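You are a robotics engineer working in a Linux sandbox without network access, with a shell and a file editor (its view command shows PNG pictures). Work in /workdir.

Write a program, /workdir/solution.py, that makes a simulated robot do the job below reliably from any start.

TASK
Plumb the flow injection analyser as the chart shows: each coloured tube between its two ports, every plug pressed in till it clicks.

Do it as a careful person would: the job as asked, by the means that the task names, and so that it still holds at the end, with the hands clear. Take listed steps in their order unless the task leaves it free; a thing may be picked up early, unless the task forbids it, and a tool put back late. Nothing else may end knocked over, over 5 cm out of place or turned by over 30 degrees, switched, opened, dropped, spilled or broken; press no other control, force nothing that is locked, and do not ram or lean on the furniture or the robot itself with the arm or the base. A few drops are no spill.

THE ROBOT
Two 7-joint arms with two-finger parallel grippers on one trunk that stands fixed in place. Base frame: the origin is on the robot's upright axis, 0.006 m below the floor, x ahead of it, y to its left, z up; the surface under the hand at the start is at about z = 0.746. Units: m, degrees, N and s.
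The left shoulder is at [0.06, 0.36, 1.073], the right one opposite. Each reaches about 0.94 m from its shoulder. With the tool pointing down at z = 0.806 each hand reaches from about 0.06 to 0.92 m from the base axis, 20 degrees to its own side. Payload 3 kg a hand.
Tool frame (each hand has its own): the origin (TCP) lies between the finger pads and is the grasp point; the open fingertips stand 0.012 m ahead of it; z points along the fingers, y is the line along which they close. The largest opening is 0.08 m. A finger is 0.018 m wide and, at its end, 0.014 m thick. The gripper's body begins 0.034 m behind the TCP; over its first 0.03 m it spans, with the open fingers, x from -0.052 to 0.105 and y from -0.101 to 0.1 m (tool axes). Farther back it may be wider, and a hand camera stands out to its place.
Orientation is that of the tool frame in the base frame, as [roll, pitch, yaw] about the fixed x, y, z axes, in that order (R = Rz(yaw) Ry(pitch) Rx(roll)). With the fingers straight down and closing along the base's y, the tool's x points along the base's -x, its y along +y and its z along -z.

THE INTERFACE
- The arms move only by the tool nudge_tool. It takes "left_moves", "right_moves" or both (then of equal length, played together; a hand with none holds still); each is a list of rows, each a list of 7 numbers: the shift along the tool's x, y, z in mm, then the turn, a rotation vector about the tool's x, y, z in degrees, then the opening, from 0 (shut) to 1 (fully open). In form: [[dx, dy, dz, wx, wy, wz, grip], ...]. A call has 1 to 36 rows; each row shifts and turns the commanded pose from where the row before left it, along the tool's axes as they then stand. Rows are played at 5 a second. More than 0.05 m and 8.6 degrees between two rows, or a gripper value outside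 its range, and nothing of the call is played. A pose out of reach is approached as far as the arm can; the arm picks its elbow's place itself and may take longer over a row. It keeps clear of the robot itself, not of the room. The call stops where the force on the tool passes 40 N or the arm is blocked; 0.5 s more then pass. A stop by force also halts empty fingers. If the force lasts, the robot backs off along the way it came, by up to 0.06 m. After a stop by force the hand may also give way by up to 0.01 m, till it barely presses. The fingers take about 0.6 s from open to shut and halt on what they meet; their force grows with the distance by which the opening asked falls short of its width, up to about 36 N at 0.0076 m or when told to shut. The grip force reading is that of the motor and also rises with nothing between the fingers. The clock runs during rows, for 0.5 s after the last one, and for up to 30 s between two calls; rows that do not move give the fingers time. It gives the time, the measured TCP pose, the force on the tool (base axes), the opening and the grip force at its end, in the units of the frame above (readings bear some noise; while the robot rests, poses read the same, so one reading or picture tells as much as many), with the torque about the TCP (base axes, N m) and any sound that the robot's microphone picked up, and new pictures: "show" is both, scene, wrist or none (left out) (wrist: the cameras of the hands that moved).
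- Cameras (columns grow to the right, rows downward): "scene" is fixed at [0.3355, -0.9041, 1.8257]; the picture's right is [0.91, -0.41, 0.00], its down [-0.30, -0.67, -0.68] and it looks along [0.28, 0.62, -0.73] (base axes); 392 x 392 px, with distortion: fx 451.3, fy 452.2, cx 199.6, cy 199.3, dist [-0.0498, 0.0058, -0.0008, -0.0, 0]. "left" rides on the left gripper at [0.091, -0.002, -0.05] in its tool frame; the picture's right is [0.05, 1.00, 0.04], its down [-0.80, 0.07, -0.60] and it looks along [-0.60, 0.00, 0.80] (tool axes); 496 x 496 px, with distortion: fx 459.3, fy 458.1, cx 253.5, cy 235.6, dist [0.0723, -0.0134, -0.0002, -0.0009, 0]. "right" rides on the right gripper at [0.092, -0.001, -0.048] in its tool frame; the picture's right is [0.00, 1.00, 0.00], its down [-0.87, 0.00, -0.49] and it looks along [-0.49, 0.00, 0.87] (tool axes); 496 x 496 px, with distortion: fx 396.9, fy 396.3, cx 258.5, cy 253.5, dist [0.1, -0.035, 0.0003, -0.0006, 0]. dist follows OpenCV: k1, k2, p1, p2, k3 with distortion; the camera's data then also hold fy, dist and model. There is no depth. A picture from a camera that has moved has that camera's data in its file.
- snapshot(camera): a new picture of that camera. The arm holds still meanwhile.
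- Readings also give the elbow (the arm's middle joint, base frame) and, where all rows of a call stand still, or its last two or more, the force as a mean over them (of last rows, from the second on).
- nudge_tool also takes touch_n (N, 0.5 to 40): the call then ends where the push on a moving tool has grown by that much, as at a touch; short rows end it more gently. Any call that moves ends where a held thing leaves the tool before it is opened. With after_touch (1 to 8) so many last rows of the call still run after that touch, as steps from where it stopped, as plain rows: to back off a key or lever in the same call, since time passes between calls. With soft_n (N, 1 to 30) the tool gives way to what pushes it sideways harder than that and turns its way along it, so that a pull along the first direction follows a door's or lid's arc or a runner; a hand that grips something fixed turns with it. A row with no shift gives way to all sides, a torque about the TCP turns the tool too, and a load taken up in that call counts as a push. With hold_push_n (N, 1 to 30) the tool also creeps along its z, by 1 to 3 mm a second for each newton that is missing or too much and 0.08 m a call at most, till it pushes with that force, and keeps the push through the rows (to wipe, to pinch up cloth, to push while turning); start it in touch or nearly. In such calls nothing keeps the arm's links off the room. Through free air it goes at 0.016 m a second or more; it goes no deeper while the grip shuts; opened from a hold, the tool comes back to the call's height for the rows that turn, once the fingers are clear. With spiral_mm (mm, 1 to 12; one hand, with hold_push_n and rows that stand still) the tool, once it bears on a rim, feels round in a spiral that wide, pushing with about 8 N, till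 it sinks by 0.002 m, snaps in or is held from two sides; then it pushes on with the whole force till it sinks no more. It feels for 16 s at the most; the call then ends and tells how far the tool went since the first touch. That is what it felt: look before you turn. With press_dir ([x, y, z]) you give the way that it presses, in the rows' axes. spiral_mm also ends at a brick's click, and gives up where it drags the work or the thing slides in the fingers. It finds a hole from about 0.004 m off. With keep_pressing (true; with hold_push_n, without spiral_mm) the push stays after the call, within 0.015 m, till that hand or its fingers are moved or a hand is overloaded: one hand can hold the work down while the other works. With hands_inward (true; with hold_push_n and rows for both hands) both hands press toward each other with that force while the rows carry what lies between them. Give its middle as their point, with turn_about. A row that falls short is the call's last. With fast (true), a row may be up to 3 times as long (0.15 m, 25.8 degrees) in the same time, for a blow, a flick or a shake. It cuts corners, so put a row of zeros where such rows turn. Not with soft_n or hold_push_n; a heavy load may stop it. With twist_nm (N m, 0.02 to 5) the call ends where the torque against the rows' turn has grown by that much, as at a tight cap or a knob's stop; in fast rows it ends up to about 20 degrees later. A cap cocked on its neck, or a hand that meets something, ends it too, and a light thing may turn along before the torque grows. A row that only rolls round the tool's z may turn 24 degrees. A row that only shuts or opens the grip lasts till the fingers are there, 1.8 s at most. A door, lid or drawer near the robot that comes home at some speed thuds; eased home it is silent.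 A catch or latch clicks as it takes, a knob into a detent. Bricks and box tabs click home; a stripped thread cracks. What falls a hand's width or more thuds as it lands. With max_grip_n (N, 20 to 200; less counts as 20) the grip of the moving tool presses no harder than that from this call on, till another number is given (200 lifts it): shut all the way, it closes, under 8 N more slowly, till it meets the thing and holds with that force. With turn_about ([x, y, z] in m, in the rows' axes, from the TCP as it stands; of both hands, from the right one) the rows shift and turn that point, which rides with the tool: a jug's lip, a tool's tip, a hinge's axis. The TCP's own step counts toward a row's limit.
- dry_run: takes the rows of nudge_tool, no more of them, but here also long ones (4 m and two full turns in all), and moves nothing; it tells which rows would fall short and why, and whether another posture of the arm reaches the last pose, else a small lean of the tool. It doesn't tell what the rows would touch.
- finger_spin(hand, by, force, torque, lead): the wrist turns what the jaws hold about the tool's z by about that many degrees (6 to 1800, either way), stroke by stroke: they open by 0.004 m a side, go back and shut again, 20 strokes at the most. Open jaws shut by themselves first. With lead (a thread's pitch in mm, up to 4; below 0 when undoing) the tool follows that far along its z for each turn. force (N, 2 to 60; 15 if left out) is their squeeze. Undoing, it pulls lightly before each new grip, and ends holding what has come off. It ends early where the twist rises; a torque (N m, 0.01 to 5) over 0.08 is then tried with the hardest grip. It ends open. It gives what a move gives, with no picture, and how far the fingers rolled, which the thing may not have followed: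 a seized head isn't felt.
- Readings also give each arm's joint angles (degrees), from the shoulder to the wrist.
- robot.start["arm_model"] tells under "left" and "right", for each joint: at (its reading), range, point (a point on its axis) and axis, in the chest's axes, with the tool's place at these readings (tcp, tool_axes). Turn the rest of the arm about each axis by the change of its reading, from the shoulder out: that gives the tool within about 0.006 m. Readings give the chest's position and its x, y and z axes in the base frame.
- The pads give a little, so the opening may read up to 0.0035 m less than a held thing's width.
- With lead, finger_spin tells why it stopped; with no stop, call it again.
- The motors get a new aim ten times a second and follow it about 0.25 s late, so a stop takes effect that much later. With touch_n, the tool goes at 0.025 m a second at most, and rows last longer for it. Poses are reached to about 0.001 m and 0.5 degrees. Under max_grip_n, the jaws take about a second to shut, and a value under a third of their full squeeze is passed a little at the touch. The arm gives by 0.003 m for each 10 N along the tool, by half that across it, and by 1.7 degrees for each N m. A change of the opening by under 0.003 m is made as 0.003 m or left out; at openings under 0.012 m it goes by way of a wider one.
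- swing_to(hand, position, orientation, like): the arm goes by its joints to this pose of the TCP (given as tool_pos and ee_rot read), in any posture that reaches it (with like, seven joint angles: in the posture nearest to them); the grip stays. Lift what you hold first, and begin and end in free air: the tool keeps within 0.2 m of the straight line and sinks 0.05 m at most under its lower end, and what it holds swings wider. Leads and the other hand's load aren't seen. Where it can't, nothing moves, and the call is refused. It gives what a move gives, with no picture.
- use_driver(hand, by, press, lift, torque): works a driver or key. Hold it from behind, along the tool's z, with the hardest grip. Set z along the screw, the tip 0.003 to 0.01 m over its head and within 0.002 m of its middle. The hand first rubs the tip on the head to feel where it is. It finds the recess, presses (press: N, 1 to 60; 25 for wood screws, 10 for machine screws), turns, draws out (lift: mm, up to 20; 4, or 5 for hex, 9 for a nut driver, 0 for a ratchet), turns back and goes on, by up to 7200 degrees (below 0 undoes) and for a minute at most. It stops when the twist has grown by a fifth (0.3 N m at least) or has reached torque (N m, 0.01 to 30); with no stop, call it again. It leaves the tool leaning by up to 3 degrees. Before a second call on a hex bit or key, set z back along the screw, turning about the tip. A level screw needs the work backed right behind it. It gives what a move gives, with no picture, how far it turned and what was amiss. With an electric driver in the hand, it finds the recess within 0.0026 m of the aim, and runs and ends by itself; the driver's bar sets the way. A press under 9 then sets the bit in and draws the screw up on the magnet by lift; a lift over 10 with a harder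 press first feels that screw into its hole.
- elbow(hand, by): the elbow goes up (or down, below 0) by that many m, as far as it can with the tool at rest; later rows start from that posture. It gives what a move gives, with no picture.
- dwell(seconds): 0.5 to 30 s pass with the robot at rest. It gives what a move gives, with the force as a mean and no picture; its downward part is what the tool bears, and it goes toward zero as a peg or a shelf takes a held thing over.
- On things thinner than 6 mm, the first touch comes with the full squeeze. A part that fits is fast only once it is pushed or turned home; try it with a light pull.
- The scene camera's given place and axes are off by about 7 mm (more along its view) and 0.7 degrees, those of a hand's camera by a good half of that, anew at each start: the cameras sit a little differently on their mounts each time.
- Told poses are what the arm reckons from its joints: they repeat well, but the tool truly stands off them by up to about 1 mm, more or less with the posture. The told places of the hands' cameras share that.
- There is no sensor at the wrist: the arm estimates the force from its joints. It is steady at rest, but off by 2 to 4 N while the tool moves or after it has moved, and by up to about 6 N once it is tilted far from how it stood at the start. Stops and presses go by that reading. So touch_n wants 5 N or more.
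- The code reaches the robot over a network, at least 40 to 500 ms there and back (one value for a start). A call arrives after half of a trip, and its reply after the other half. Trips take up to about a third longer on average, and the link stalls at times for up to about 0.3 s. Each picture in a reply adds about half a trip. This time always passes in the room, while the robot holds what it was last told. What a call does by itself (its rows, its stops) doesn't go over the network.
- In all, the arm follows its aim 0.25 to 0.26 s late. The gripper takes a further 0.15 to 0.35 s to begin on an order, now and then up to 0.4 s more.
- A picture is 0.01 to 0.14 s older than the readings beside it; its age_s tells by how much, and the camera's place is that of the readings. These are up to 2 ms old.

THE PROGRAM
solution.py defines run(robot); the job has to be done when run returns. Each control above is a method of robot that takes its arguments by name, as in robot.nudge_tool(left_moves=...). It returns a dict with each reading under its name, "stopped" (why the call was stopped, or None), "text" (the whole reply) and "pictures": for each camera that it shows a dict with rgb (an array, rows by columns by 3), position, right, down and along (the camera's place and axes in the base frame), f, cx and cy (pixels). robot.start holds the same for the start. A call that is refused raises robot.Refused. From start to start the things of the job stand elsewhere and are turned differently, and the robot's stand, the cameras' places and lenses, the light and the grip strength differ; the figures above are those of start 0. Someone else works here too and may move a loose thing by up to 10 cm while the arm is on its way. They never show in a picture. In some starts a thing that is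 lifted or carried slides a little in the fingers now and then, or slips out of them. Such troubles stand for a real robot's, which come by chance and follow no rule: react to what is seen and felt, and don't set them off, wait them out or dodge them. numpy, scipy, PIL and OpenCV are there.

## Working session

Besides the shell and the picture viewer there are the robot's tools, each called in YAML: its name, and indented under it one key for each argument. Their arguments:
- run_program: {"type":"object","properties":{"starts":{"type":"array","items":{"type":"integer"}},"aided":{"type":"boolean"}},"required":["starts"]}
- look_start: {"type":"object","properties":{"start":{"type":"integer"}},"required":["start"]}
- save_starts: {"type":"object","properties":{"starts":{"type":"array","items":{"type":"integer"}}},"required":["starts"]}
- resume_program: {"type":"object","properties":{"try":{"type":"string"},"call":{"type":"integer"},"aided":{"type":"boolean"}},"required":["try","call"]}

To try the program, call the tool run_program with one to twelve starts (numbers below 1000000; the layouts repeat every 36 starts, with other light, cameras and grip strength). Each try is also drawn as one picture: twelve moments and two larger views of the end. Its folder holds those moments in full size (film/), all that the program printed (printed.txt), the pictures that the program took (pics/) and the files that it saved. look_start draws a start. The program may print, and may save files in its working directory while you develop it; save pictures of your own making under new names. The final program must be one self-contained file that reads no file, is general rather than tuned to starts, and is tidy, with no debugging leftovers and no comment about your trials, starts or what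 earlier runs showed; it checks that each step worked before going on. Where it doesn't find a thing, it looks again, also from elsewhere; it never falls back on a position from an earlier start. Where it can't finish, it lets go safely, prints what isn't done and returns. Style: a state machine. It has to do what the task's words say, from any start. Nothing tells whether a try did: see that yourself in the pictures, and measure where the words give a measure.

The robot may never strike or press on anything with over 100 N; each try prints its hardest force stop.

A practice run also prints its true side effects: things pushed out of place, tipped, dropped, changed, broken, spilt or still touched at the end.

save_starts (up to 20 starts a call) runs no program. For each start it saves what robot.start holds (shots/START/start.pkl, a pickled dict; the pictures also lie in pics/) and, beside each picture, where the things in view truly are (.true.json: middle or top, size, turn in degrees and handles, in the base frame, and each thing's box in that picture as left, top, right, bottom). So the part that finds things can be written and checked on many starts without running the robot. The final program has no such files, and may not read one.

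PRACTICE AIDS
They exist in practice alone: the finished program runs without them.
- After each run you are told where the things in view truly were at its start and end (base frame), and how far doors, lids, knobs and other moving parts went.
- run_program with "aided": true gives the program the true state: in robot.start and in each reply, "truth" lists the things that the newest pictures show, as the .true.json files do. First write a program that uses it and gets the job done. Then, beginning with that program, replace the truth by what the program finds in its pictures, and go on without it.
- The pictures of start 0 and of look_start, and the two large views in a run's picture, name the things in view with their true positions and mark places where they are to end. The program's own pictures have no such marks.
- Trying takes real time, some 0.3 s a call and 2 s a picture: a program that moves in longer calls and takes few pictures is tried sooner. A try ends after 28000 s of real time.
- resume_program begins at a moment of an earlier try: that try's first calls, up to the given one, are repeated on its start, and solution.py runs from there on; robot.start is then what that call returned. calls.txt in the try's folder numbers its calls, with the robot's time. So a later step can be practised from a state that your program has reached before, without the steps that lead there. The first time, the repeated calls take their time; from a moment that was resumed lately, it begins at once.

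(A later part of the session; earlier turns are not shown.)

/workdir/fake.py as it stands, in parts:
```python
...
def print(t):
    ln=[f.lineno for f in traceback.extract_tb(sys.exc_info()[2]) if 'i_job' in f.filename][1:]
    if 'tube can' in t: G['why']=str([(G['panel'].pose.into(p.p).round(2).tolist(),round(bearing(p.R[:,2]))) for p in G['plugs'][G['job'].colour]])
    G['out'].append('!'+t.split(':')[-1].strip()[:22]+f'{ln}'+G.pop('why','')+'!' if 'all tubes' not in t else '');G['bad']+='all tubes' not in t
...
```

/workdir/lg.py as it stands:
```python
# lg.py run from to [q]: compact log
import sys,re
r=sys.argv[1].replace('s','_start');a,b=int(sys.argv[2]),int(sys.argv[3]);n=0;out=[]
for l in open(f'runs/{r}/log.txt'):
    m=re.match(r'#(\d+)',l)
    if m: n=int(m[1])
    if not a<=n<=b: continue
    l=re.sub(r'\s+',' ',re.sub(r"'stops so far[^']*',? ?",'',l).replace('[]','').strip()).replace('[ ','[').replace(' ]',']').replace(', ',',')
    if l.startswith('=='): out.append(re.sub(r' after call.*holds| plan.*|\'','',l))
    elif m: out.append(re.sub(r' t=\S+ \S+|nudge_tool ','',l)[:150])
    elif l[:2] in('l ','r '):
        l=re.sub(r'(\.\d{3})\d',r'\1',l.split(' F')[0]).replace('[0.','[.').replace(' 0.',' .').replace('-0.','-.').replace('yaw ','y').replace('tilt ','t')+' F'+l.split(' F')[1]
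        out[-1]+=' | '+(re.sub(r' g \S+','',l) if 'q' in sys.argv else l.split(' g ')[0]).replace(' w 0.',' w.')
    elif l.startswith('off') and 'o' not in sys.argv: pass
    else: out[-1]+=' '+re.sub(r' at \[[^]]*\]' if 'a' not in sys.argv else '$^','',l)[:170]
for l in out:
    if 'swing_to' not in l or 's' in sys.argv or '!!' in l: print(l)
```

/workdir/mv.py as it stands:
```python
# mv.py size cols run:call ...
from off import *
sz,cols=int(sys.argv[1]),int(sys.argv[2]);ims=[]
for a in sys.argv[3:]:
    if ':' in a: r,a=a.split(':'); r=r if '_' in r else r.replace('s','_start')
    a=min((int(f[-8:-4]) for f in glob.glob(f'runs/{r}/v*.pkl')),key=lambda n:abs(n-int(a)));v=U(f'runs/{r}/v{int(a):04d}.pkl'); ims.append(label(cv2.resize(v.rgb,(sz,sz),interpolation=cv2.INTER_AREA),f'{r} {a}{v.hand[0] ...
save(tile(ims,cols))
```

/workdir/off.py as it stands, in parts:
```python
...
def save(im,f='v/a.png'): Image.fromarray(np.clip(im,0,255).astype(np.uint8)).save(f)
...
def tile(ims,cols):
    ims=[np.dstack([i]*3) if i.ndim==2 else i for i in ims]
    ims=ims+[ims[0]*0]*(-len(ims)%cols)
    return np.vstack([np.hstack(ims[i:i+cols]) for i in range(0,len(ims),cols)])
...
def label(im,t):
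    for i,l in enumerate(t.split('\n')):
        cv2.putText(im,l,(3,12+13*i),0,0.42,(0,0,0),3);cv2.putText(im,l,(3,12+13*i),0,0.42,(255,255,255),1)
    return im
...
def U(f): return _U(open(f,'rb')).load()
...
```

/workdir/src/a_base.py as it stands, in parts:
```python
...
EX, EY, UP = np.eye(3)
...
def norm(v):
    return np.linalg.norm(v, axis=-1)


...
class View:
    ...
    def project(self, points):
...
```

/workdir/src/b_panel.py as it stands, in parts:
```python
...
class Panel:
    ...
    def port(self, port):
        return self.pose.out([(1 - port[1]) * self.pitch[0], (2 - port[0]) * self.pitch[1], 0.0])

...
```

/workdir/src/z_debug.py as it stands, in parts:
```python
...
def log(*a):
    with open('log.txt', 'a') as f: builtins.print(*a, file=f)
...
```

```bash
cd /workdir && python mv.py 496 3 015s13:798 799 822 015s11:486 487 511 015s11:898 899 915 && echo ok; python lg.py 015s11 485 512 | cut -c1-200
```

```text
ok
#485 5 | l [.520 .101 .950] y-70 t41.3 F[-1.8,-1.1,3.3] w.0304 | r [.58 -.079 .833] y-3 t.4 F[-1.6,-0.1,0.6] w.0114
== green line_up {right: (rear,[-0.0,-0.0,-10.1],-90)}
#486 look right
#487 look left TRACK moved [-0.7 1.3 0.] -0.2 anchor True [0.07 -0.05 0.] anchor True [-0.62 0.43 0.] fit49 locate v[486,487] 0.57 [0.62 0.48] d=[0.9 -0. -0.2] lean=[0.8 0.2] tilt 0.4 TRUE err [0.1 0.
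#488 3 to port [-0.01 -0.4 -5.66] | r [.580 -.077 .826] y-2 t.5 F[-1.6,-1.1,1.5] w.0114
#489 1 to port [0.19 -0.4 -4.66] | r [.580 -.077 .825] y-2 t.5 F[-1.8,-1.8,1.5] w.0114
#490 1 to port [0.09 -0.6 -3.86] | r [.580 -.077 .824] y-2 t.5 F[-1.9,-1.5,2.2] w.0114
#491 1 to port [0.09 -0.5 -2.56] | r [.580 -.077 .823] y-2 t.5 F[-1.2,-1.4,1.3] w.0114
#492 1 to port [0.49 0.4 -1.96] | r [.579 -.078 .822] y-2 t.5 F[-1.7,-1.0,2.0] w.0114
#493 1 to port [0.39 0.4 -0.76] | r [.58 -.078 .821] y-2 t.5 F[-1.7,-0.7,2.6] w.0114
== green press {right: (rear,[-0.8,0.1,-9.9],-89)} mouth [0.5803 -0.078 0.8205]
#494 1 to port [0.19 0.5 0.14] | r [.580 -.078 .820] y-2 t.5 F[-2.1,-0.6,2.5] w.0114
#495 1 to port [0.04 0.4 0.54] | r [.580 -.078 .82] y-2 t.6 F[-2.2,-0.2,3.4] w.0114
#496 1 to port [0.04 0.2 1.44] | r [.580 -.078 .819] y-2 t.6 F[-2.3,-0.4,4.2] w.0114
#497 1 to port [-0.16 0.1 1.84] | r [.580 -.078 .818] y-2 t.6 F[-2.7,-0.5,5.3] w.0114
#498 2 to port [-0.31 -0.04 2.34] | r [.580 -.078 .818] y-2 t.7 F[-2.1,0.2,7.6] w.012
#499 2 to port [-0.41 0.21 2.95] | r [.580 -.078 .817] y-2 t.9 F[0.0,0.0,9.9] w.012
#500 2 to port [-0.21 0.31 3.75] | r [.580 -.078 .816] y-2 t.9 F[-1.7,-1.0,14.1] w.012
#501 2 to port [-0.21 0.51 4.55] | r [.580 -.078 .816] y-2 t.9 F[-3.2,-2.4,18.7] w.012
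#502 2 to port [-0.26 0.47 4.85] | r [.580 -.078 .815] y-2 t1.1 F[-2.5,-0.7,20.2] w.012
#503 2 to port [-0.51 0.47 6.85] | r [.580 -.078 .813] y-3 t1.2 F[-1.4,-2.7,22.3] w.012
#504 2 to port [-0.61 0.37 7.35] | r [.580 -.078 .813] y-3 t1.2 F[-2.8,-3.6,26.8] w.012
#505 2 to port [-0.56 0.27 7.35] | r [.580 -.078 .813] y-3 t1.3 F[-2.2,-2.6,30.5] w.012
#506 2 to port [-0.81 0.12 7.55] | r [.580 -.078 .813] y-3 t1.4 F[-1.5,-1.7,33.4] w.012
#507 6 to port [-0.71 0.2 7.44] | r [.581 -.078 .813] y-2 t.5 F[-1.3,-1.6,3.0] w.012
== green draw_back {right: (rear,[-0.8,0.1,-9.9],-89)}
#508 8 | r [.580 -.078 .838] y-2 t.5 F[-2.0,-1.5,-0.8] w.012
#509 1 | r [.580 -.078 .832] y-3 t1.0 F[-2.0,0.0,-0.9] w.012
== green line_up {right: (rear,[-0.8,0.1,-9.9],-89)}
#510 look right
#511 look left anchor True [0.26 -0.02 0.] anchor True [-0.44 0.54 0.] fit50 locate v[510,511] 0.43 [0.43 0.48] d=[0.5 0.4 -0.6] lean=[-8.2 1.5] tilt 8.6 TRUE err [-0.2 0.3 -0.6] tilt 1
#512 3 to port [0.55 -0.85 -6.25] | r [.581 -.077 .825] y-3 t7.8 F[-2.1,-3.1,-0.5] w.012
```

View /workdir/v/a.png

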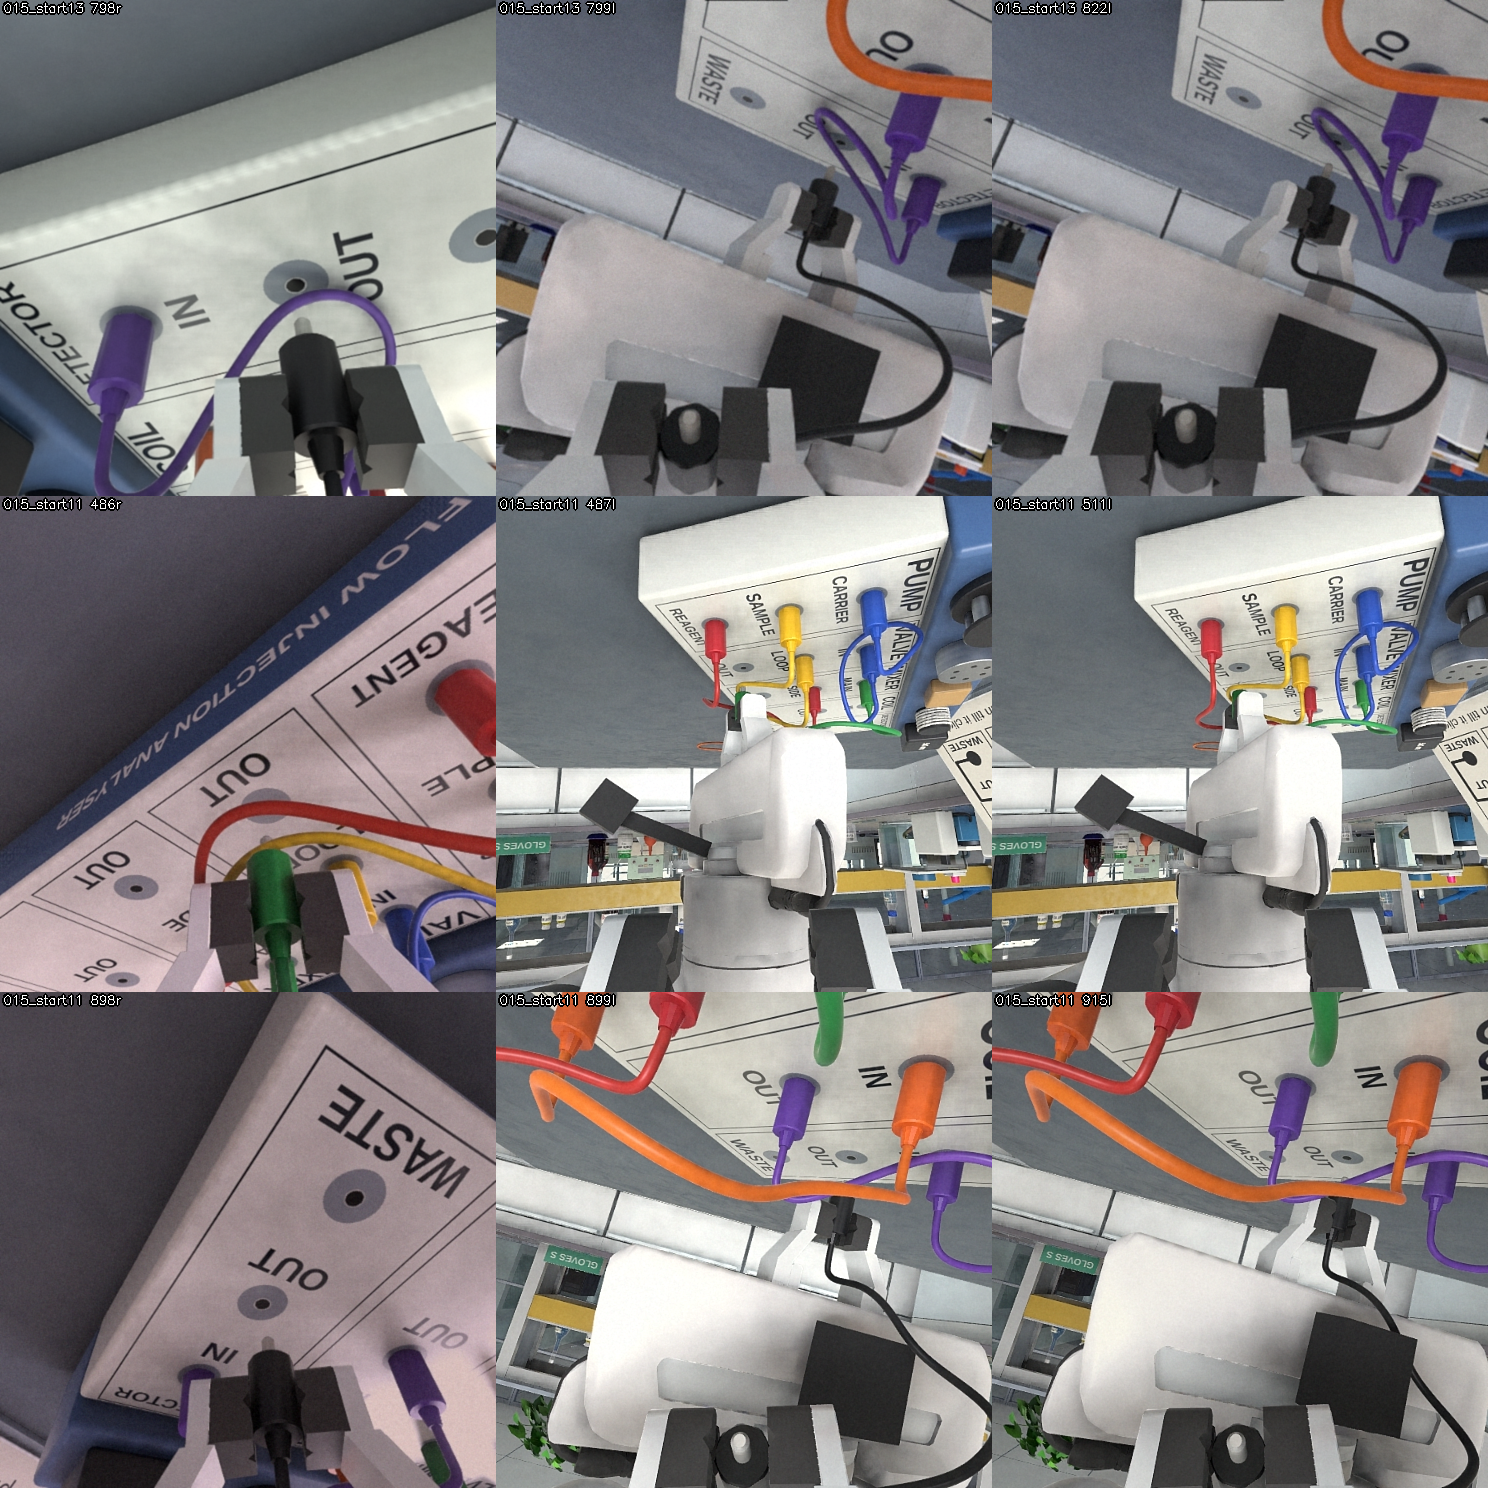

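```bash
cd /workdir && cat mv.py mz.py; ls runs/015_start13/v*.pkl | tail -4; ls *.py; cat src/b_panel.py | sed -n 1,156p
```

```text
# mv.py size cols run:call ...
from off import *
sz,cols=int(sys.argv[1]),int(sys.argv[2]);ims=[]
for a in sys.argv[3:]:
    if ':' in a: r,a=a.split(':'); r=r if '_' in r else r.replace('s','_start')
    a=min((int(f[-8:-4]) for f in glob.glob(f'runs/{r}/v*.pkl')),key=lambda n:abs(n-int(a)));v=U(f'runs/{r}/v{int(a):04d}.pkl'); ims.append(label(cv2.resize(v.rgb,(sz,sz),interpolation=cv2.INTER_AREA),f'{r} {a}{v.hand[0]}'))
save(tile(ims,cols))
# mz.py size cols half_m run:call ... zoom on the other hand's TCP
from off import *
sz,cols,hm=int(sys.argv[1]),int(sys.argv[2]),float(sys.argv[3]);ims=[]
for a in sys.argv[4:]:
    if ':' in a: r,a=a.split(':'); r=r.replace('s','_start')
    a=min((int(f[-8:-4]) for f in glob.glob(f'runs/{r}/v*.pkl')),key=lambda n:abs(n-int(a)));v=U(f'runs/{r}/v{int(a):04d}.pkl')
    p=tool_of(v.state,OTHER[v.hand]).backed(.012).p;c=v.project(p);k=sz/2/(hm*v.focal[0]/norm(p-v.eye.p))
    im=cv2.warpAffine(v.rgb,np.array([[-k,0,sz/2+k*c[0]],[0,-k,sz/2+k*c[1]]]),(sz,sz),flags=cv2.INTER_CUBIC)
    ims.append(label((255*(im/255)**.7).astype(np.uint8),f'{r} {a}{v.hand[0]}'))
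save(tile(ims,cols))
runs/015_start13/v0970.pkl
runs/015_start13/v0972.pkl
runs/015_start13/v0974.pkl
runs/015_start13/v0976.pkl
build.py
ed.py
fake.py
lg.py
mf.py
mont.py
mr.py
mv.py
mz.py
off.py
pd.py
pr.py
see.py
solution.py
t1.py
t2.py
t3.py
t_b.py
t_b2.py
t_comp.py
t_dims.py
t_gap.py
t_grip.py
t_hang.py
t_kin.py
t_lay.py
t_lying.py
t_null.py
t_ob.py
t_panel.py
t_pk.py
t_plan.py
t_press.py
t_reg.py
t_sh.py
t_v.py
tab.py
tl.py
vl.py
why.py
x1.py
# ---------------------------------------------------------------- the analyser

# Ports as (column, row): PUMP is column 0, and row 0 is at the back.
PORTS = [(c, r) for c in range(5) for r in range(3) if (c, r) != (3, 2)]
PORT_PITCH = np.array([0.05, 0.07])
RING_RADIUS, BORE_RADIUS = 0.009, 0.0025
TABLE_GUESS = 0.74
PANEL_HALF, PANEL_HEIGHT = np.array([0.085, 0.18]), 0.046


class Panel:
    """The analyser's top. Its frame sits on the middle port, x to the back, y to PUMP."""

    def __init__(self, values):
        self.values = np.array(values, float)
        self.yaw = float(values[3])
        self.pose = Pose(self.values[:3], turn(UP, self.yaw))
        self.pitch = self.values[4:6]
        self.scale = float(self.pitch[1] / PORT_PITCH[1])
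        self.z = float(values[2])
        self.table = self.z - PANEL_HEIGHT * self.scale

    def port(self, port):
        return self.pose.out([(1 - port[1]) * self.pitch[0], (2 - port[0]) * self.pitch[1], 0.0])

    def covers(self, points):
        return np.all(np.abs(self.pose.into(points)[..., :2]) < PANEL_HALF * self.scale, axis=-1)


def ring_match(view, grid, step, scale):
    """How much each point of a level grid looks like the middle of a port."""
    half = int(round(0.0112 / step))
    radius = np.hypot(*np.mgrid[-half:half + 1, -half:half + 1]) * step / scale
    ring = 0.2 * np.tanh((radius - RING_RADIUS) / 0.0007) + 0.22 * np.tanh((radius - BORE_RADIUS) / 0.0007)
    grey = np.pad(view.sample(grid).mean(-1), half, mode="edge")
    return cv2.matchTemplate(grey, ring.astype(np.float32), cv2.TM_CCOEFF_NORMED)


def find_rings(view, grid, scale):
    """The places on this level grid, of 1 mm steps, at which a ring shows."""
    return [grid[i, j] for i, j in peaks(ring_match(view, grid, 0.001, scale) * view.shows(grid, 8), 0.68, 15)]


def fit_pattern(marks, pitch, slack):
    """Lays the pattern of ports over these marks in a level plane; None if it doesn't fit."""
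    if len(marks) < len(PORTS) - 1:
        return None
    tree = cKDTree(marks)
    cells = np.array([[1 - r, 2 - c, 0] for c, r in PORTS]) * [*pitch, 0]
    best, best_score = None, len(PORTS) - 2.0
    for a, b in itertools.permutations(marks, 2):
        yaw = wrap(bearing(b - a) - 90.0)
        scale = norm(b - a) / (3 * pitch[1])
        if not 0.8 < scale < 1.12 or abs(yaw) > 80:
            continue
        turned = cells @ turn(UP, yaw).T * scale
        origins = a - turned
        scores = np.clip(1 - (tree.query(origins[:, None] + turned)[0] / slack) ** 2, 0, 1).sum(1)
        if scores.max() > best_score:
            best, best_score = Panel([*origins[scores.argmax()], yaw, *pitch * scale]), scores.max()
    return best


def find_panel(views, z):
    """The analyser's top, from the rings that show at about this height; or None."""
    grid = level_grid((0.35, 0.95), (-0.45, 0.5), z, 0.001)
    return fit_pattern([ring for view in views for ring in find_rings(view, grid, 0.95)], PORT_PITCH, 0.012)


def sight_port(view, place, scale, reach=0.004, floor=0.85):
    """The middle of the ring that shows near this place, or None."""
    step = 0.0004
    if not view.shows(place + 0.011 * np.array([EX, -EX, EY, -EY])).all():
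        return None
    span = (-reach - 0.012, reach + 0.012)
    grid = place + level_grid(span, span, 0.0, step)
    score = ring_match(view, grid, step, scale)
    i, j = np.unravel_index(np.argmax(score * (norm(grid - place) < reach)), score.shape)
    if score[i, j] < floor or score[i, j] < score[i - 1:i + 2, j - 1:j + 2].max(initial=2.0 * (i * j == 0)):
        return None
    shift = [(a - c) / (2 * min(a - 2 * b + c, -1e-9)) for a, b, c in (score[i - 1:i + 2, j], score[i, j - 1:j + 2])]
    return grid[i, j] + step * np.array([*shift, 0.0])


def shows_empty(view, place, scale):
    """Whether a port's dark bore shows. From straight above a seated plug looks much alike, so that doesn't count."""
    middle = sight_port(view, place, scale, 0.008, 0.88)
    if middle is None or angle_between(view.eye.p - place, UP) < 12:
        return False
    circle = np.array([heading(angle) for angle in range(0, 360, 20)])
    bore, ring = view.sample(middle + np.multiply.outer([0.0008, 0.005], circle)).mean(-1)
    return bore.mean() < 0.7 * np.percentile(ring, 20)


def track(view, panel, ports):
    """The panel as it now stands, judged by these free ports; the same one unless it has clearly moved."""
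    grid = panel.pose.out(level_grid((-0.17, 0.17), (-0.26, 0.26), 0.0, 0.001))
    rings = [sight_port(view, ring, panel.scale) for ring in find_rings(view, grid, panel.scale)]
    rings = np.reshape([ring for ring in rings if ring is not None], (-1, 3))
    places = np.reshape([panel.port(port) for port in ports], (-1, 3))

    def matches(shift):
        return np.nonzero(cdist(rings, places + shift) < 0.009)

    shifts = [np.zeros(3), *(rings[:, None] - places).reshape(-1, 3)]
    seen, known = matches(max(shifts, key=lambda shift: len(matches(shift)[0]) - min(norm(shift) / 0.02, 1.5)))
    now, was = rings[seen], places[known]
    if norm(now - was).max(initial=0.0) < 0.0015:
        return panel
    a, b = was - was.mean(0), now - now.mean(0)
    turned = np.degrees(np.cross(a, b)[:, 2].sum() / (np.sum(a * a) + 0.02 ** 2))
    middle = now.mean(0) + turn(UP, turned) @ (panel.pose.p - was.mean(0))
    return Panel([*middle, panel.yaw + turned, *panel.pitch])


def anchor(view, panel, ports):
    """Shifts a view so that the first of these ports that it shows lies where it belongs; False if none shows."""
    for port in ports:
        sighted = sight_port(view, panel.port(port), panel.scale)
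        if sighted is not None:
            view.eye = view.eye.shifted(panel.port(port) - sighted)
            return True
    return False


def calibrate(views, panel):
    """Solves for the panel and both cameras' mounts together from all sighted ports.

    Gives the panel, the mounts' corrections and the mean miss in pixels.
    """
    sightings = []
    for view in views:
        seen = {port: sight_port(view, panel.port(port), panel.scale, 0.018, 0.75) for port in PORTS}
        seen = {port: view.project(place) for port, place in seen.items() if place is not None}
        if seen:
            sightings.append((view, list(seen), np.array(list(seen.values()))))
    spread = np.tile([0.003, 0.003, 0.008, 0.006, 0.006, 0.006], 2)

    def unpack(x):
        return Panel(x[:6]), dict(zip(HANDS, (x[6:18] * spread).reshape(2, 6)))

    def misses(x):
        guess, fixes = unpack(x)
        out = []
        for (view, ports, pixels), slack in zip(sightings, x[18:].reshape(-1, 3)):
            view.correct(fixes[view.hand])
            places = np.array([guess.port(port) for port in ports]) + slack * 0.0003
            out.append((view.project(places) - pixels).ravel())
        return np.concatenate(out)

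    start = np.concatenate([panel.values, np.zeros(12 + 3 * len(sightings))])
    x = least_squares(lambda x: np.concatenate([misses(x) / 0.15, x[6:]]), start,
                      loss="soft_l1", f_scale=2.5, x_scale="jac", max_nfev=40).x
    return (*unpack(x), float(np.abs(misses(x)).mean()))
```

```bash
cd /workdir && cat off.py && cat > mp.py <<'E'
# mp.py run:c,r ...  zoom on a port in the last four views
from off import *
ims=[];sz=250
for a in sys.argv[1:]:
    r,p=a.split(':'); r=r.replace('s','_start'); port=eval(p)
    d,n=U(sorted(glob.glob(f'runs/{r}/s*.pkl'))[-1]); P=d['panel']
    for f in sorted(glob.glob(f'runs/{r}/v*.pkl'))[-4:]:
        v=U(f); q=P.port(port)+.008*UP; c=v.project(q); k=sz/2/(.035*v.focal[0]/norm(q-v.eye.p))
        im=cv2.warpAffine(v.rgb,np.array([[-k,0,sz/2+k*c[0]],[0,-k,sz/2+k*c[1]]]),(sz,sz),flags=cv2.INTER_CUBIC)
        ims.append(label(im,f'{r} {p}'))
save(tile(ims,4))
E
python mp.py 015s13:4,1 015s9:1,2 015s11:1,2 015s16:4,2 015s8:3,1
```

```text
import glob,pickle,time,re,os,sys
MODS=sorted(f for f in glob.glob('/workdir/src/[a-y]_*.py'))
for _f in MODS: exec(compile(open(_f).read(),_f,'exec'))
from PIL import Image
np.set_printoptions(precision=4,suppress=True,linewidth=200)
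S7=[0,1,2,3,5,6,7,9,15,16,20,22]
def L(f): return pickle.load(open(f,'rb'))
def load7(s):
    pv,fx,tz=L(f'v/cal{s}.pkl')
    fs=sorted(glob.glob(f'runs/007_start{s}/*.pkl'))
    V=[View(L(f),h,fx[h]) for f in fs for h in [f.split('_')[-1][:-4]] if h in fx]
    return V,Panel(pv),tz
def save(im,f='v/a.png'): Image.fromarray(np.clip(im,0,255).astype(np.uint8)).save(f)
def rect(v,pose,xr,yr,res,grid=0.02):
    g=pose.out(level_grid(xr,yr,0,res)); im=np.ascontiguousarray(v.sample(g)*v.shows(g)[...,None]).astype(np.uint8)
    if grid:
        ov=im.copy()
        for t in np.arange(np.ceil(yr[0]/grid)*grid,yr[1],grid):
            u=int(round((t-yr[0])/res)); cv2.line(ov,(u,0),(u,9999),(0,255,255),1); cv2.putText(im,f'{t*1000:.0f}',(u,10),0,0.35,(255,0,0))
        for t in np.arange(np.ceil(xr[0]/grid)*grid,xr[1],grid):
            u=int(round((t-xr[0])/res)); cv2.line(ov,(0,u),(9999,u),(0,255,255),1); cv2.putText(im,f'{t*1000:.0f}',(0,u),0,0.35,(255,0,0))
        im=cv2.addWeighted(im,.8,ov,.2,0)
    return im
def tile(ims,cols):
    ims=[np.dstack([i]*3) if i.ndim==2 else i for i in ims]
    ims=ims+[ims[0]*0]*(-len(ims)%cols)
    return np.vstack([np.hstack(ims[i:i+cols]) for i in range(0,len(ims),cols)])
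def tool_of(st,h): return Pose(np.array(st[h+'_tool_pos']),Rotation.from_euler('xyz',st[h+'_ee_rot'],degrees=True).as_matrix())

def draw(w,plug,size=360,half=None,others=()):
    v=w.view; c=v.project(plug.p+plug.R[:,2]*.004); half=half or max(12,0.026*v.focal[0]/norm(plug.p-v.eye.p))
    k=size/2/half; M=np.array([[k,0,size/2-k*c[0]],[0,k,size/2-k*c[1]]])
    im=cv2.warpAffine(v.rgb,M,(size,size),flags=cv2.INTER_CUBIC)
    for q,col in [(o,(255,255,0)) for o in others]+[(plug,None)]:
        P=w.outline(q.p[None],q.R[None,:,2])[0][0]; wt=w.weights(q.p,q.R[:,2])
        for u,x in zip(v.project(P)*k+M[:,2],wt): cv2.circle(im,tuple(np.clip(u,-999,999).round().astype(int).tolist()),1 if col else 2,col or ((0,255,0) if x else (255,0,255)),-1)
    return im
def label(im,t):
    for i,l in enumerate(t.split('\n')):
        cv2.putText(im,l,(3,12+13*i),0,0.42,(0,0,0),3);cv2.putText(im,l,(3,12+13*i),0,0.42,(255,255,255),1)
    return im
class _U(pickle.Unpickler):
    def persistent_load(self,n): return None if n=='_robot' else globals()[n]
def U(f): return _U(open(f,'rb')).load()
def state_of(run): return U(sorted(glob.glob(run+'/s[0-9]*.pkl'))[-1])[0]
def witnesses(run,rec,st):
    ws=[]
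    for n,eye in rec['views']:
        v=U(f'{run}/v{n:04d}.pkl'); v.eye=eye; ws.append((AirWitness if rec['kind'] in('hang','swung') else Witness)(v,st['palettes'][v.hand],rec['colour'],st['panel'].scale))
    return ws
def moves(run):
    f=open(run+'/moves.pkl','rb');out=[]
    while True:
        try: out.append(_U(f).load())
        except EOFError: return out
if os.environ.get('ONE'):
    def relocate(ws,g):
        r=fit_plug(ws[:1],g,SWUNG,4);return r._replace(plug=sharpen(ws[:1],r.plug,0))
```

View /workdir/v/a.png

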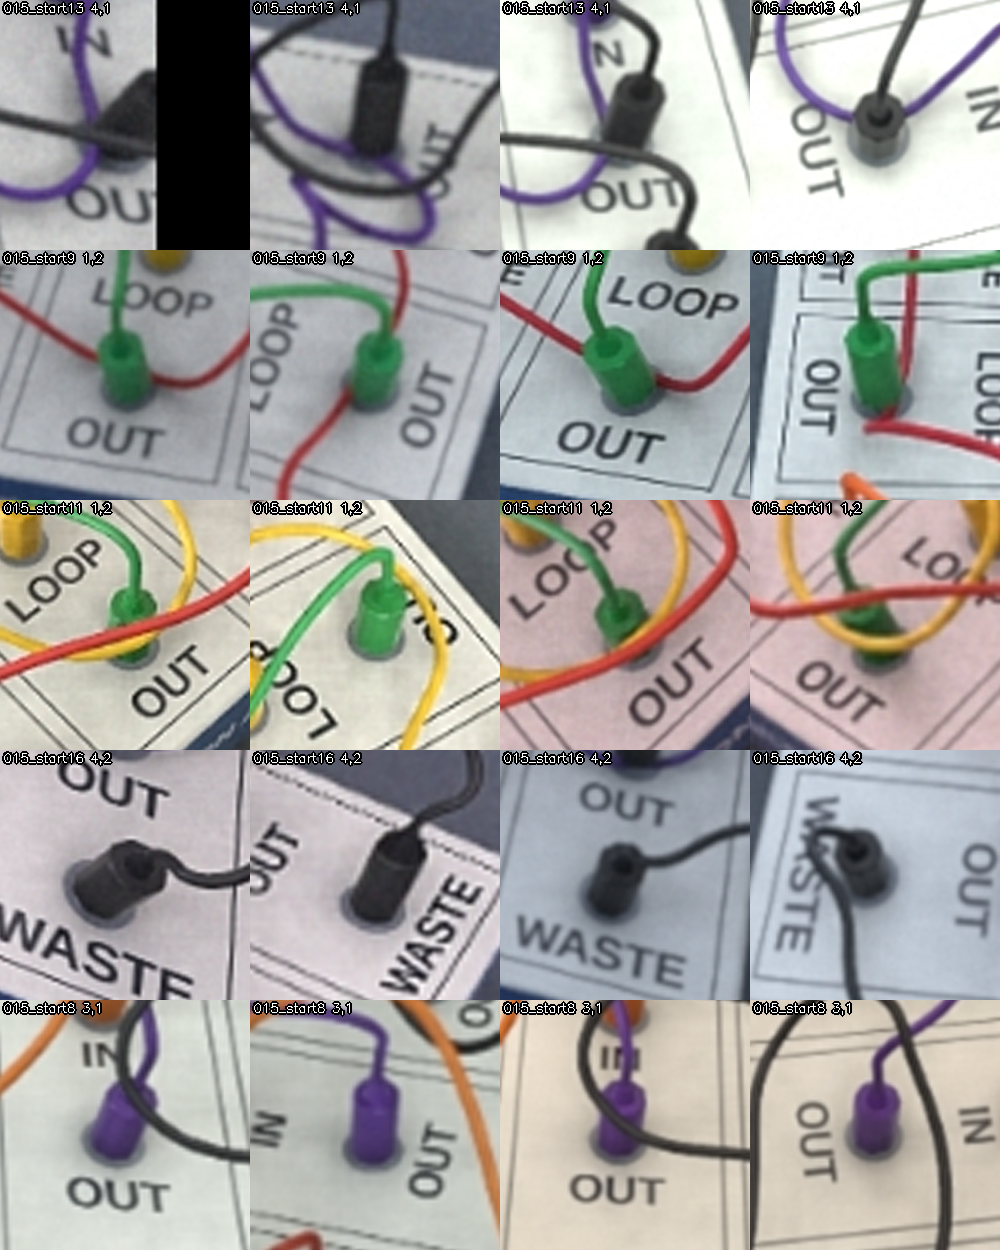

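```bash
cd /workdir && cat src/a_base.py src/f_body.py | sed -n 60,270p
```

```text
def frame(z, x):
    """Axes with this z, and with x as near to the given one as can be."""
    z = unit(z)
    x = unit(x - z * (x @ z))
    return np.column_stack([x, np.cross(z, x), z])


def fingers_down(yaw, tilt=0.0):
    """Tool axes whose camera faces along `yaw`; `tilt` swings the fingers that way."""
    return turn(UP, yaw) @ np.diag([-1.0, 1.0, -1.0]) @ turn(EY, -tilt)


class Pose(namedtuple("Pose", "p R")):
    """A place p with axes R (as columns)."""

    def out(self, points):
        return np.asarray(points) @ self.R.T + self.p

    def into(self, points):
        return (np.asarray(points) - self.p) @ self.R

    def shifted(self, by):
        return Pose(self.p + by, self.R)

    def backed(self, by):
        return Pose(self.p - self.R[:, 2] * by, self.R)

    def at_height(self, z):
        return Pose(np.array([self.p[0], self.p[1], z]), self.R)

    def turned(self, axis, degrees):
        """Turned about one of its own axes."""
        return Pose(self.p, self.R @ turn(axis, degrees))

    def then(self, local):
        return Pose(self.out(local.p), self.R @ local.R)

    def inverse(self):
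        return Pose(-self.p @ self.R, self.R.T)

    def step_to(self, other):
        """The shift in mm and the turn that lead to the other pose, in this one's axes."""
        spin = Rotation.from_matrix(self.R.T @ other.R).as_rotvec(degrees=True)
        return np.concatenate([1000 * self.into(other.p), spin])


# ---------------------------------------------------------------- cameras


class View:
    """A picture with its camera model; `fix` corrects the camera's mount; `bodies` are the arms then."""

    def __init__(self, picture, hand, fix, bodies=()):
        self.rgb = np.ascontiguousarray(picture["rgb"])
        self.hand, self.bodies = hand, bodies
        self.focal = np.array([picture["f"], picture.get("fy", picture["f"])], float)
        self.middle = np.array([picture["cx"], picture["cy"]], float)
        self.dist = np.array(picture.get("dist", np.zeros(5)), float)
        axes = np.column_stack([picture["right"], picture["down"], picture["along"]])
        self.told = Pose(np.array(picture["position"], float), Rotation.from_matrix(axes).as_matrix())
        self.correct(fix)

    def correct(self, fix):
        self.eye = Pose(self.told.out(fix[:3]), self.told.R @ Rotation.from_rotvec(fix[3:]).as_matrix())

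    def project(self, points):
        local = self.eye.into(points)
        depth = np.maximum(local[..., 2], 1e-4)
        x, y = local[..., 0] / depth, local[..., 1] / depth
        k1, k2, p1, p2 = self.dist[:4]
        r2 = np.minimum(x * x + y * y, 1.5)
        gain = 1.0 + k1 * r2 + k2 * r2 * r2
        xc, yc = np.clip(x, -1.0, 1.0), np.clip(y, -1.0, 1.0)
        u = x * gain + 2 * p1 * xc * yc + p2 * (r2 + 2 * xc * xc)
        v = y * gain + p1 * (r2 + 2 * yc * yc) + 2 * p2 * xc * yc
        return np.stack([u, v], -1) * self.focal + self.middle

    def shows(self, points, margin=2.0):
        uv = self.project(points)
        size = np.array(self.rgb.shape[1::-1])
        return np.all((uv > margin) & (uv < size - 1 - margin), -1)

    def rays(self, pixels):
        flat = ((np.asarray(pixels, float) - self.middle) / self.focal).reshape(-1, 1, 2)
        flat = cv2.undistortPoints(flat, np.eye(3), self.dist).reshape(-1, 2)
        return unit(np.column_stack([flat, np.ones(len(flat))]) @ self.eye.R.T)

    def onto(self, pixels, z):
        """Where these pixels' rays meet the level plane at height z."""
        rays = self.rays(pixels)
        return self.eye.p + rays * ((z - self.eye.p[2]) / np.minimum(rays[:, 2:], -1e-3))

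    def sample(self, points, image=None):
        """The image's values at a 2-D array of points in space."""
        uv = np.clip(self.project(points), -10, 2000).astype(np.float32)
        image = self.rgb.astype(np.float32) if image is None else image
        return cv2.remap(image, uv[..., 0], uv[..., 1], cv2.INTER_LINEAR, borderMode=cv2.BORDER_REPLICATE)


def level_grid(x_range, y_range, z, step):
    x, y = np.meshgrid(np.arange(*x_range, step), np.arange(*y_range, step), indexing="ij")
    return np.stack([x, y, np.full_like(x, z)], -1)


def peaks(score, floor, size):
    return np.argwhere((score == ndimage.maximum_filter(score, size)) & (score > floor))


# ---------------------------------------------------------------- solids

FAR_APART = 0.03


def box_edges(low, high, step=0.009):
    """Points along the twelve edges of a box."""
    points = []
    for axis in range(3):
        count = int((high[axis] - low[axis]) / step) + 2
        lines = [np.linspace(low[i], high[i], count if i == axis else 2) for i in range(3)]
        points += itertools.product(*lines)
    return np.array(points)


class Body:
    """A solid made of boxes (low and high corners in its own frame) and of balls (place, radius)."""

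    def __init__(self, pose, boxes=(), balls=(), edges=()):
        self.pose = pose
        self.boxes = np.array(boxes, float).reshape(-1, 2, 3)
        self.balls = np.array(balls, float).reshape(-1, 4)
        edges = pose.out(np.reshape(edges, (-1, 3)))
        self.hull = np.vstack([np.column_stack([edges, np.zeros(len(edges))]), self.balls])
        places, radii = self.hull[:, :3], self.hull[:, 3:]
        self.low, self.high = (places - radii).min(0, initial=9.0), (places + radii).max(0, initial=-9.0)

    @classmethod
    def block(cls, pose, low, high):
        return cls(pose, [(low, high)], edges=box_edges(low, high, 0.015))

    def clearance(self, balls):
        """How far the nearest of these balls stays from this body, up to FAR_APART."""
        reach = balls[:, 3:] + FAR_APART
        balls = balls[np.all((balls[:, :3] + reach > self.low) & (balls[:, :3] - reach < self.high), axis=1)]
        gaps = cdist(balls[:, :3], self.balls[:, :3]) - self.balls[:, 3]
        local = self.pose.into(balls[:, :3])[:, None]
        beyond = np.maximum(self.boxes[:, 0] - local, local - self.boxes[:, 1])
        gaps = np.hstack([gaps, norm(np.maximum(beyond, 0)) + np.minimum(beyond.max(-1), 0)])
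        return float((gaps - balls[:, 3:]).min(initial=FAR_APART))

    def gap(self, other):
        if max(*(self.low - other.high), *(other.low - self.high)) > FAR_APART:
            return FAR_APART
        return min(self.clearance(other.hull), other.clearance(self.hull))

    def hides(self, eye, points, which=slice(None)):
        """Whether one of the boxes lies between the eye and each point."""
        eye = self.pose.into(eye)
        rays = (self.pose.into(points) - eye)[:, None, None]
        hits = (self.boxes[which] - eye) / np.where(np.abs(rays) < 1e-9, 1e-9, rays)
        enters, leaves = hits.min(2).max(-1), hits.max(2).min(-1)
        return np.any((enters < leaves) & (enters > 0.1) & (enters < 1.0), axis=1)


PADS = slice(0, 2)
FULL_OPENING, FINGERTIP = 0.08, 0.012


@functools.lru_cache(None)
def hand_shape(opening_mm, camera_mm, fingers):
    """The hand's boxes in the tool frame, and points along their edges."""
    pad = opening_mm / 2 + 0.6
    boxes = np.array([
        [(-9, pad, -9), (9, pad + 14, 12)], [(-9, -pad - 14, -9), (9, -pad, 12)],
        [(-10, pad + 4, -19), (10, pad + 21, -9)], [(-10, -pad - 21, -19), (10, -pad - 4, -9)],
        [(-10, pad + 4, -34), (10, pad + 26, -19)], [(-10, -pad - 26, -34), (10, -pad - 4, -19)],
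        [(-24, -105, -100), (24, 105, -34)],  # palm
        [(-55, -19, -90), (-24, 19, -47)],  # cable box
        np.add(camera_mm, [(-21, -21, -44), (22, 21, 3)]),  # camera
        [(20, -9, -103), (80, 9, -64)],  # its bracket
        [(-32, -100, -162), (32, 100, -113)],  # grip on the wrist
    ])[0 if fingers else 6:] / 1000
    return boxes, np.vstack([box_edges(*box) for box in boxes])


def arm_body(chain, joints, tool, opening, fingers=True):
    """The hand at this pose, with its wrist and arm as strings of balls."""
    _, at, axes = chain.forward(joints)
    aside = -axes[5]
    strings = [
        (tool.backed(0.125).p, tool.backed(0.24).p, 0.05, 5),
        (at[6], at[5], 0.064, 3),
        (at[5], at[5] + 0.075 * aside, 0.064, 3),
        (at[5] + 0.085 * aside, at[5] + 0.5 * (at[3] - at[5]) + 0.03 * aside, 0.055, 5),
        (at[5] + 0.5 * (at[3] - at[5]), at[3], 0.085, 4),
        (at[3], at[0], 0.12, 4),
    ]
    balls = [(*place, radius) for a, b, radius, count in strings for place in np.linspace(a, b, count)]
    boxes, edges = hand_shape(round(1000 * opening), tuple(1000 * chain.camera.p), fingers)
    return Body(tool, boxes, balls, edges)
```

```bash
cd /workdir && cat > t_press2.py <<'E'
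import re,sys,glob
for d in sorted(glob.glob('runs/'+sys.argv[1]),key=lambda s:int(s.split('start')[1])):
    L=open(d+'/log.txt').read().split('\n== ')
    for b in L:
        h=b.split('\n')[0]
        if ' press ' not in h: continue
        col=h.split()[0][:3]; n=int(h.split('call ')[1].split()[0])
        seq=[]
        for c in b.split('\n#')[1:-1]:
            F=eval(re.findall(r' F(\[[^\]]*\])',c)[0]); tp=float(re.findall(r'to port \[([^\]]*)\]',c)[0].split()[2])
            seq.append((tp,F[2],'snap' in c))
        if seq[-1][0]<3: continue
        print(d[14:],col,n,' '.join(f"{b[0]-a[0]:.1f}/{b[1]:.0f}{'*' if b[2] else ''}" for a,b in list(zip(seq,seq[1:]))[-4:]),f'={seq[-1][0]:.1f}')
E
python t_press2.py '015*' | paste - - | column -t -s$'\t' | cut -c1-130
```

```text
bash: column: command not found
```

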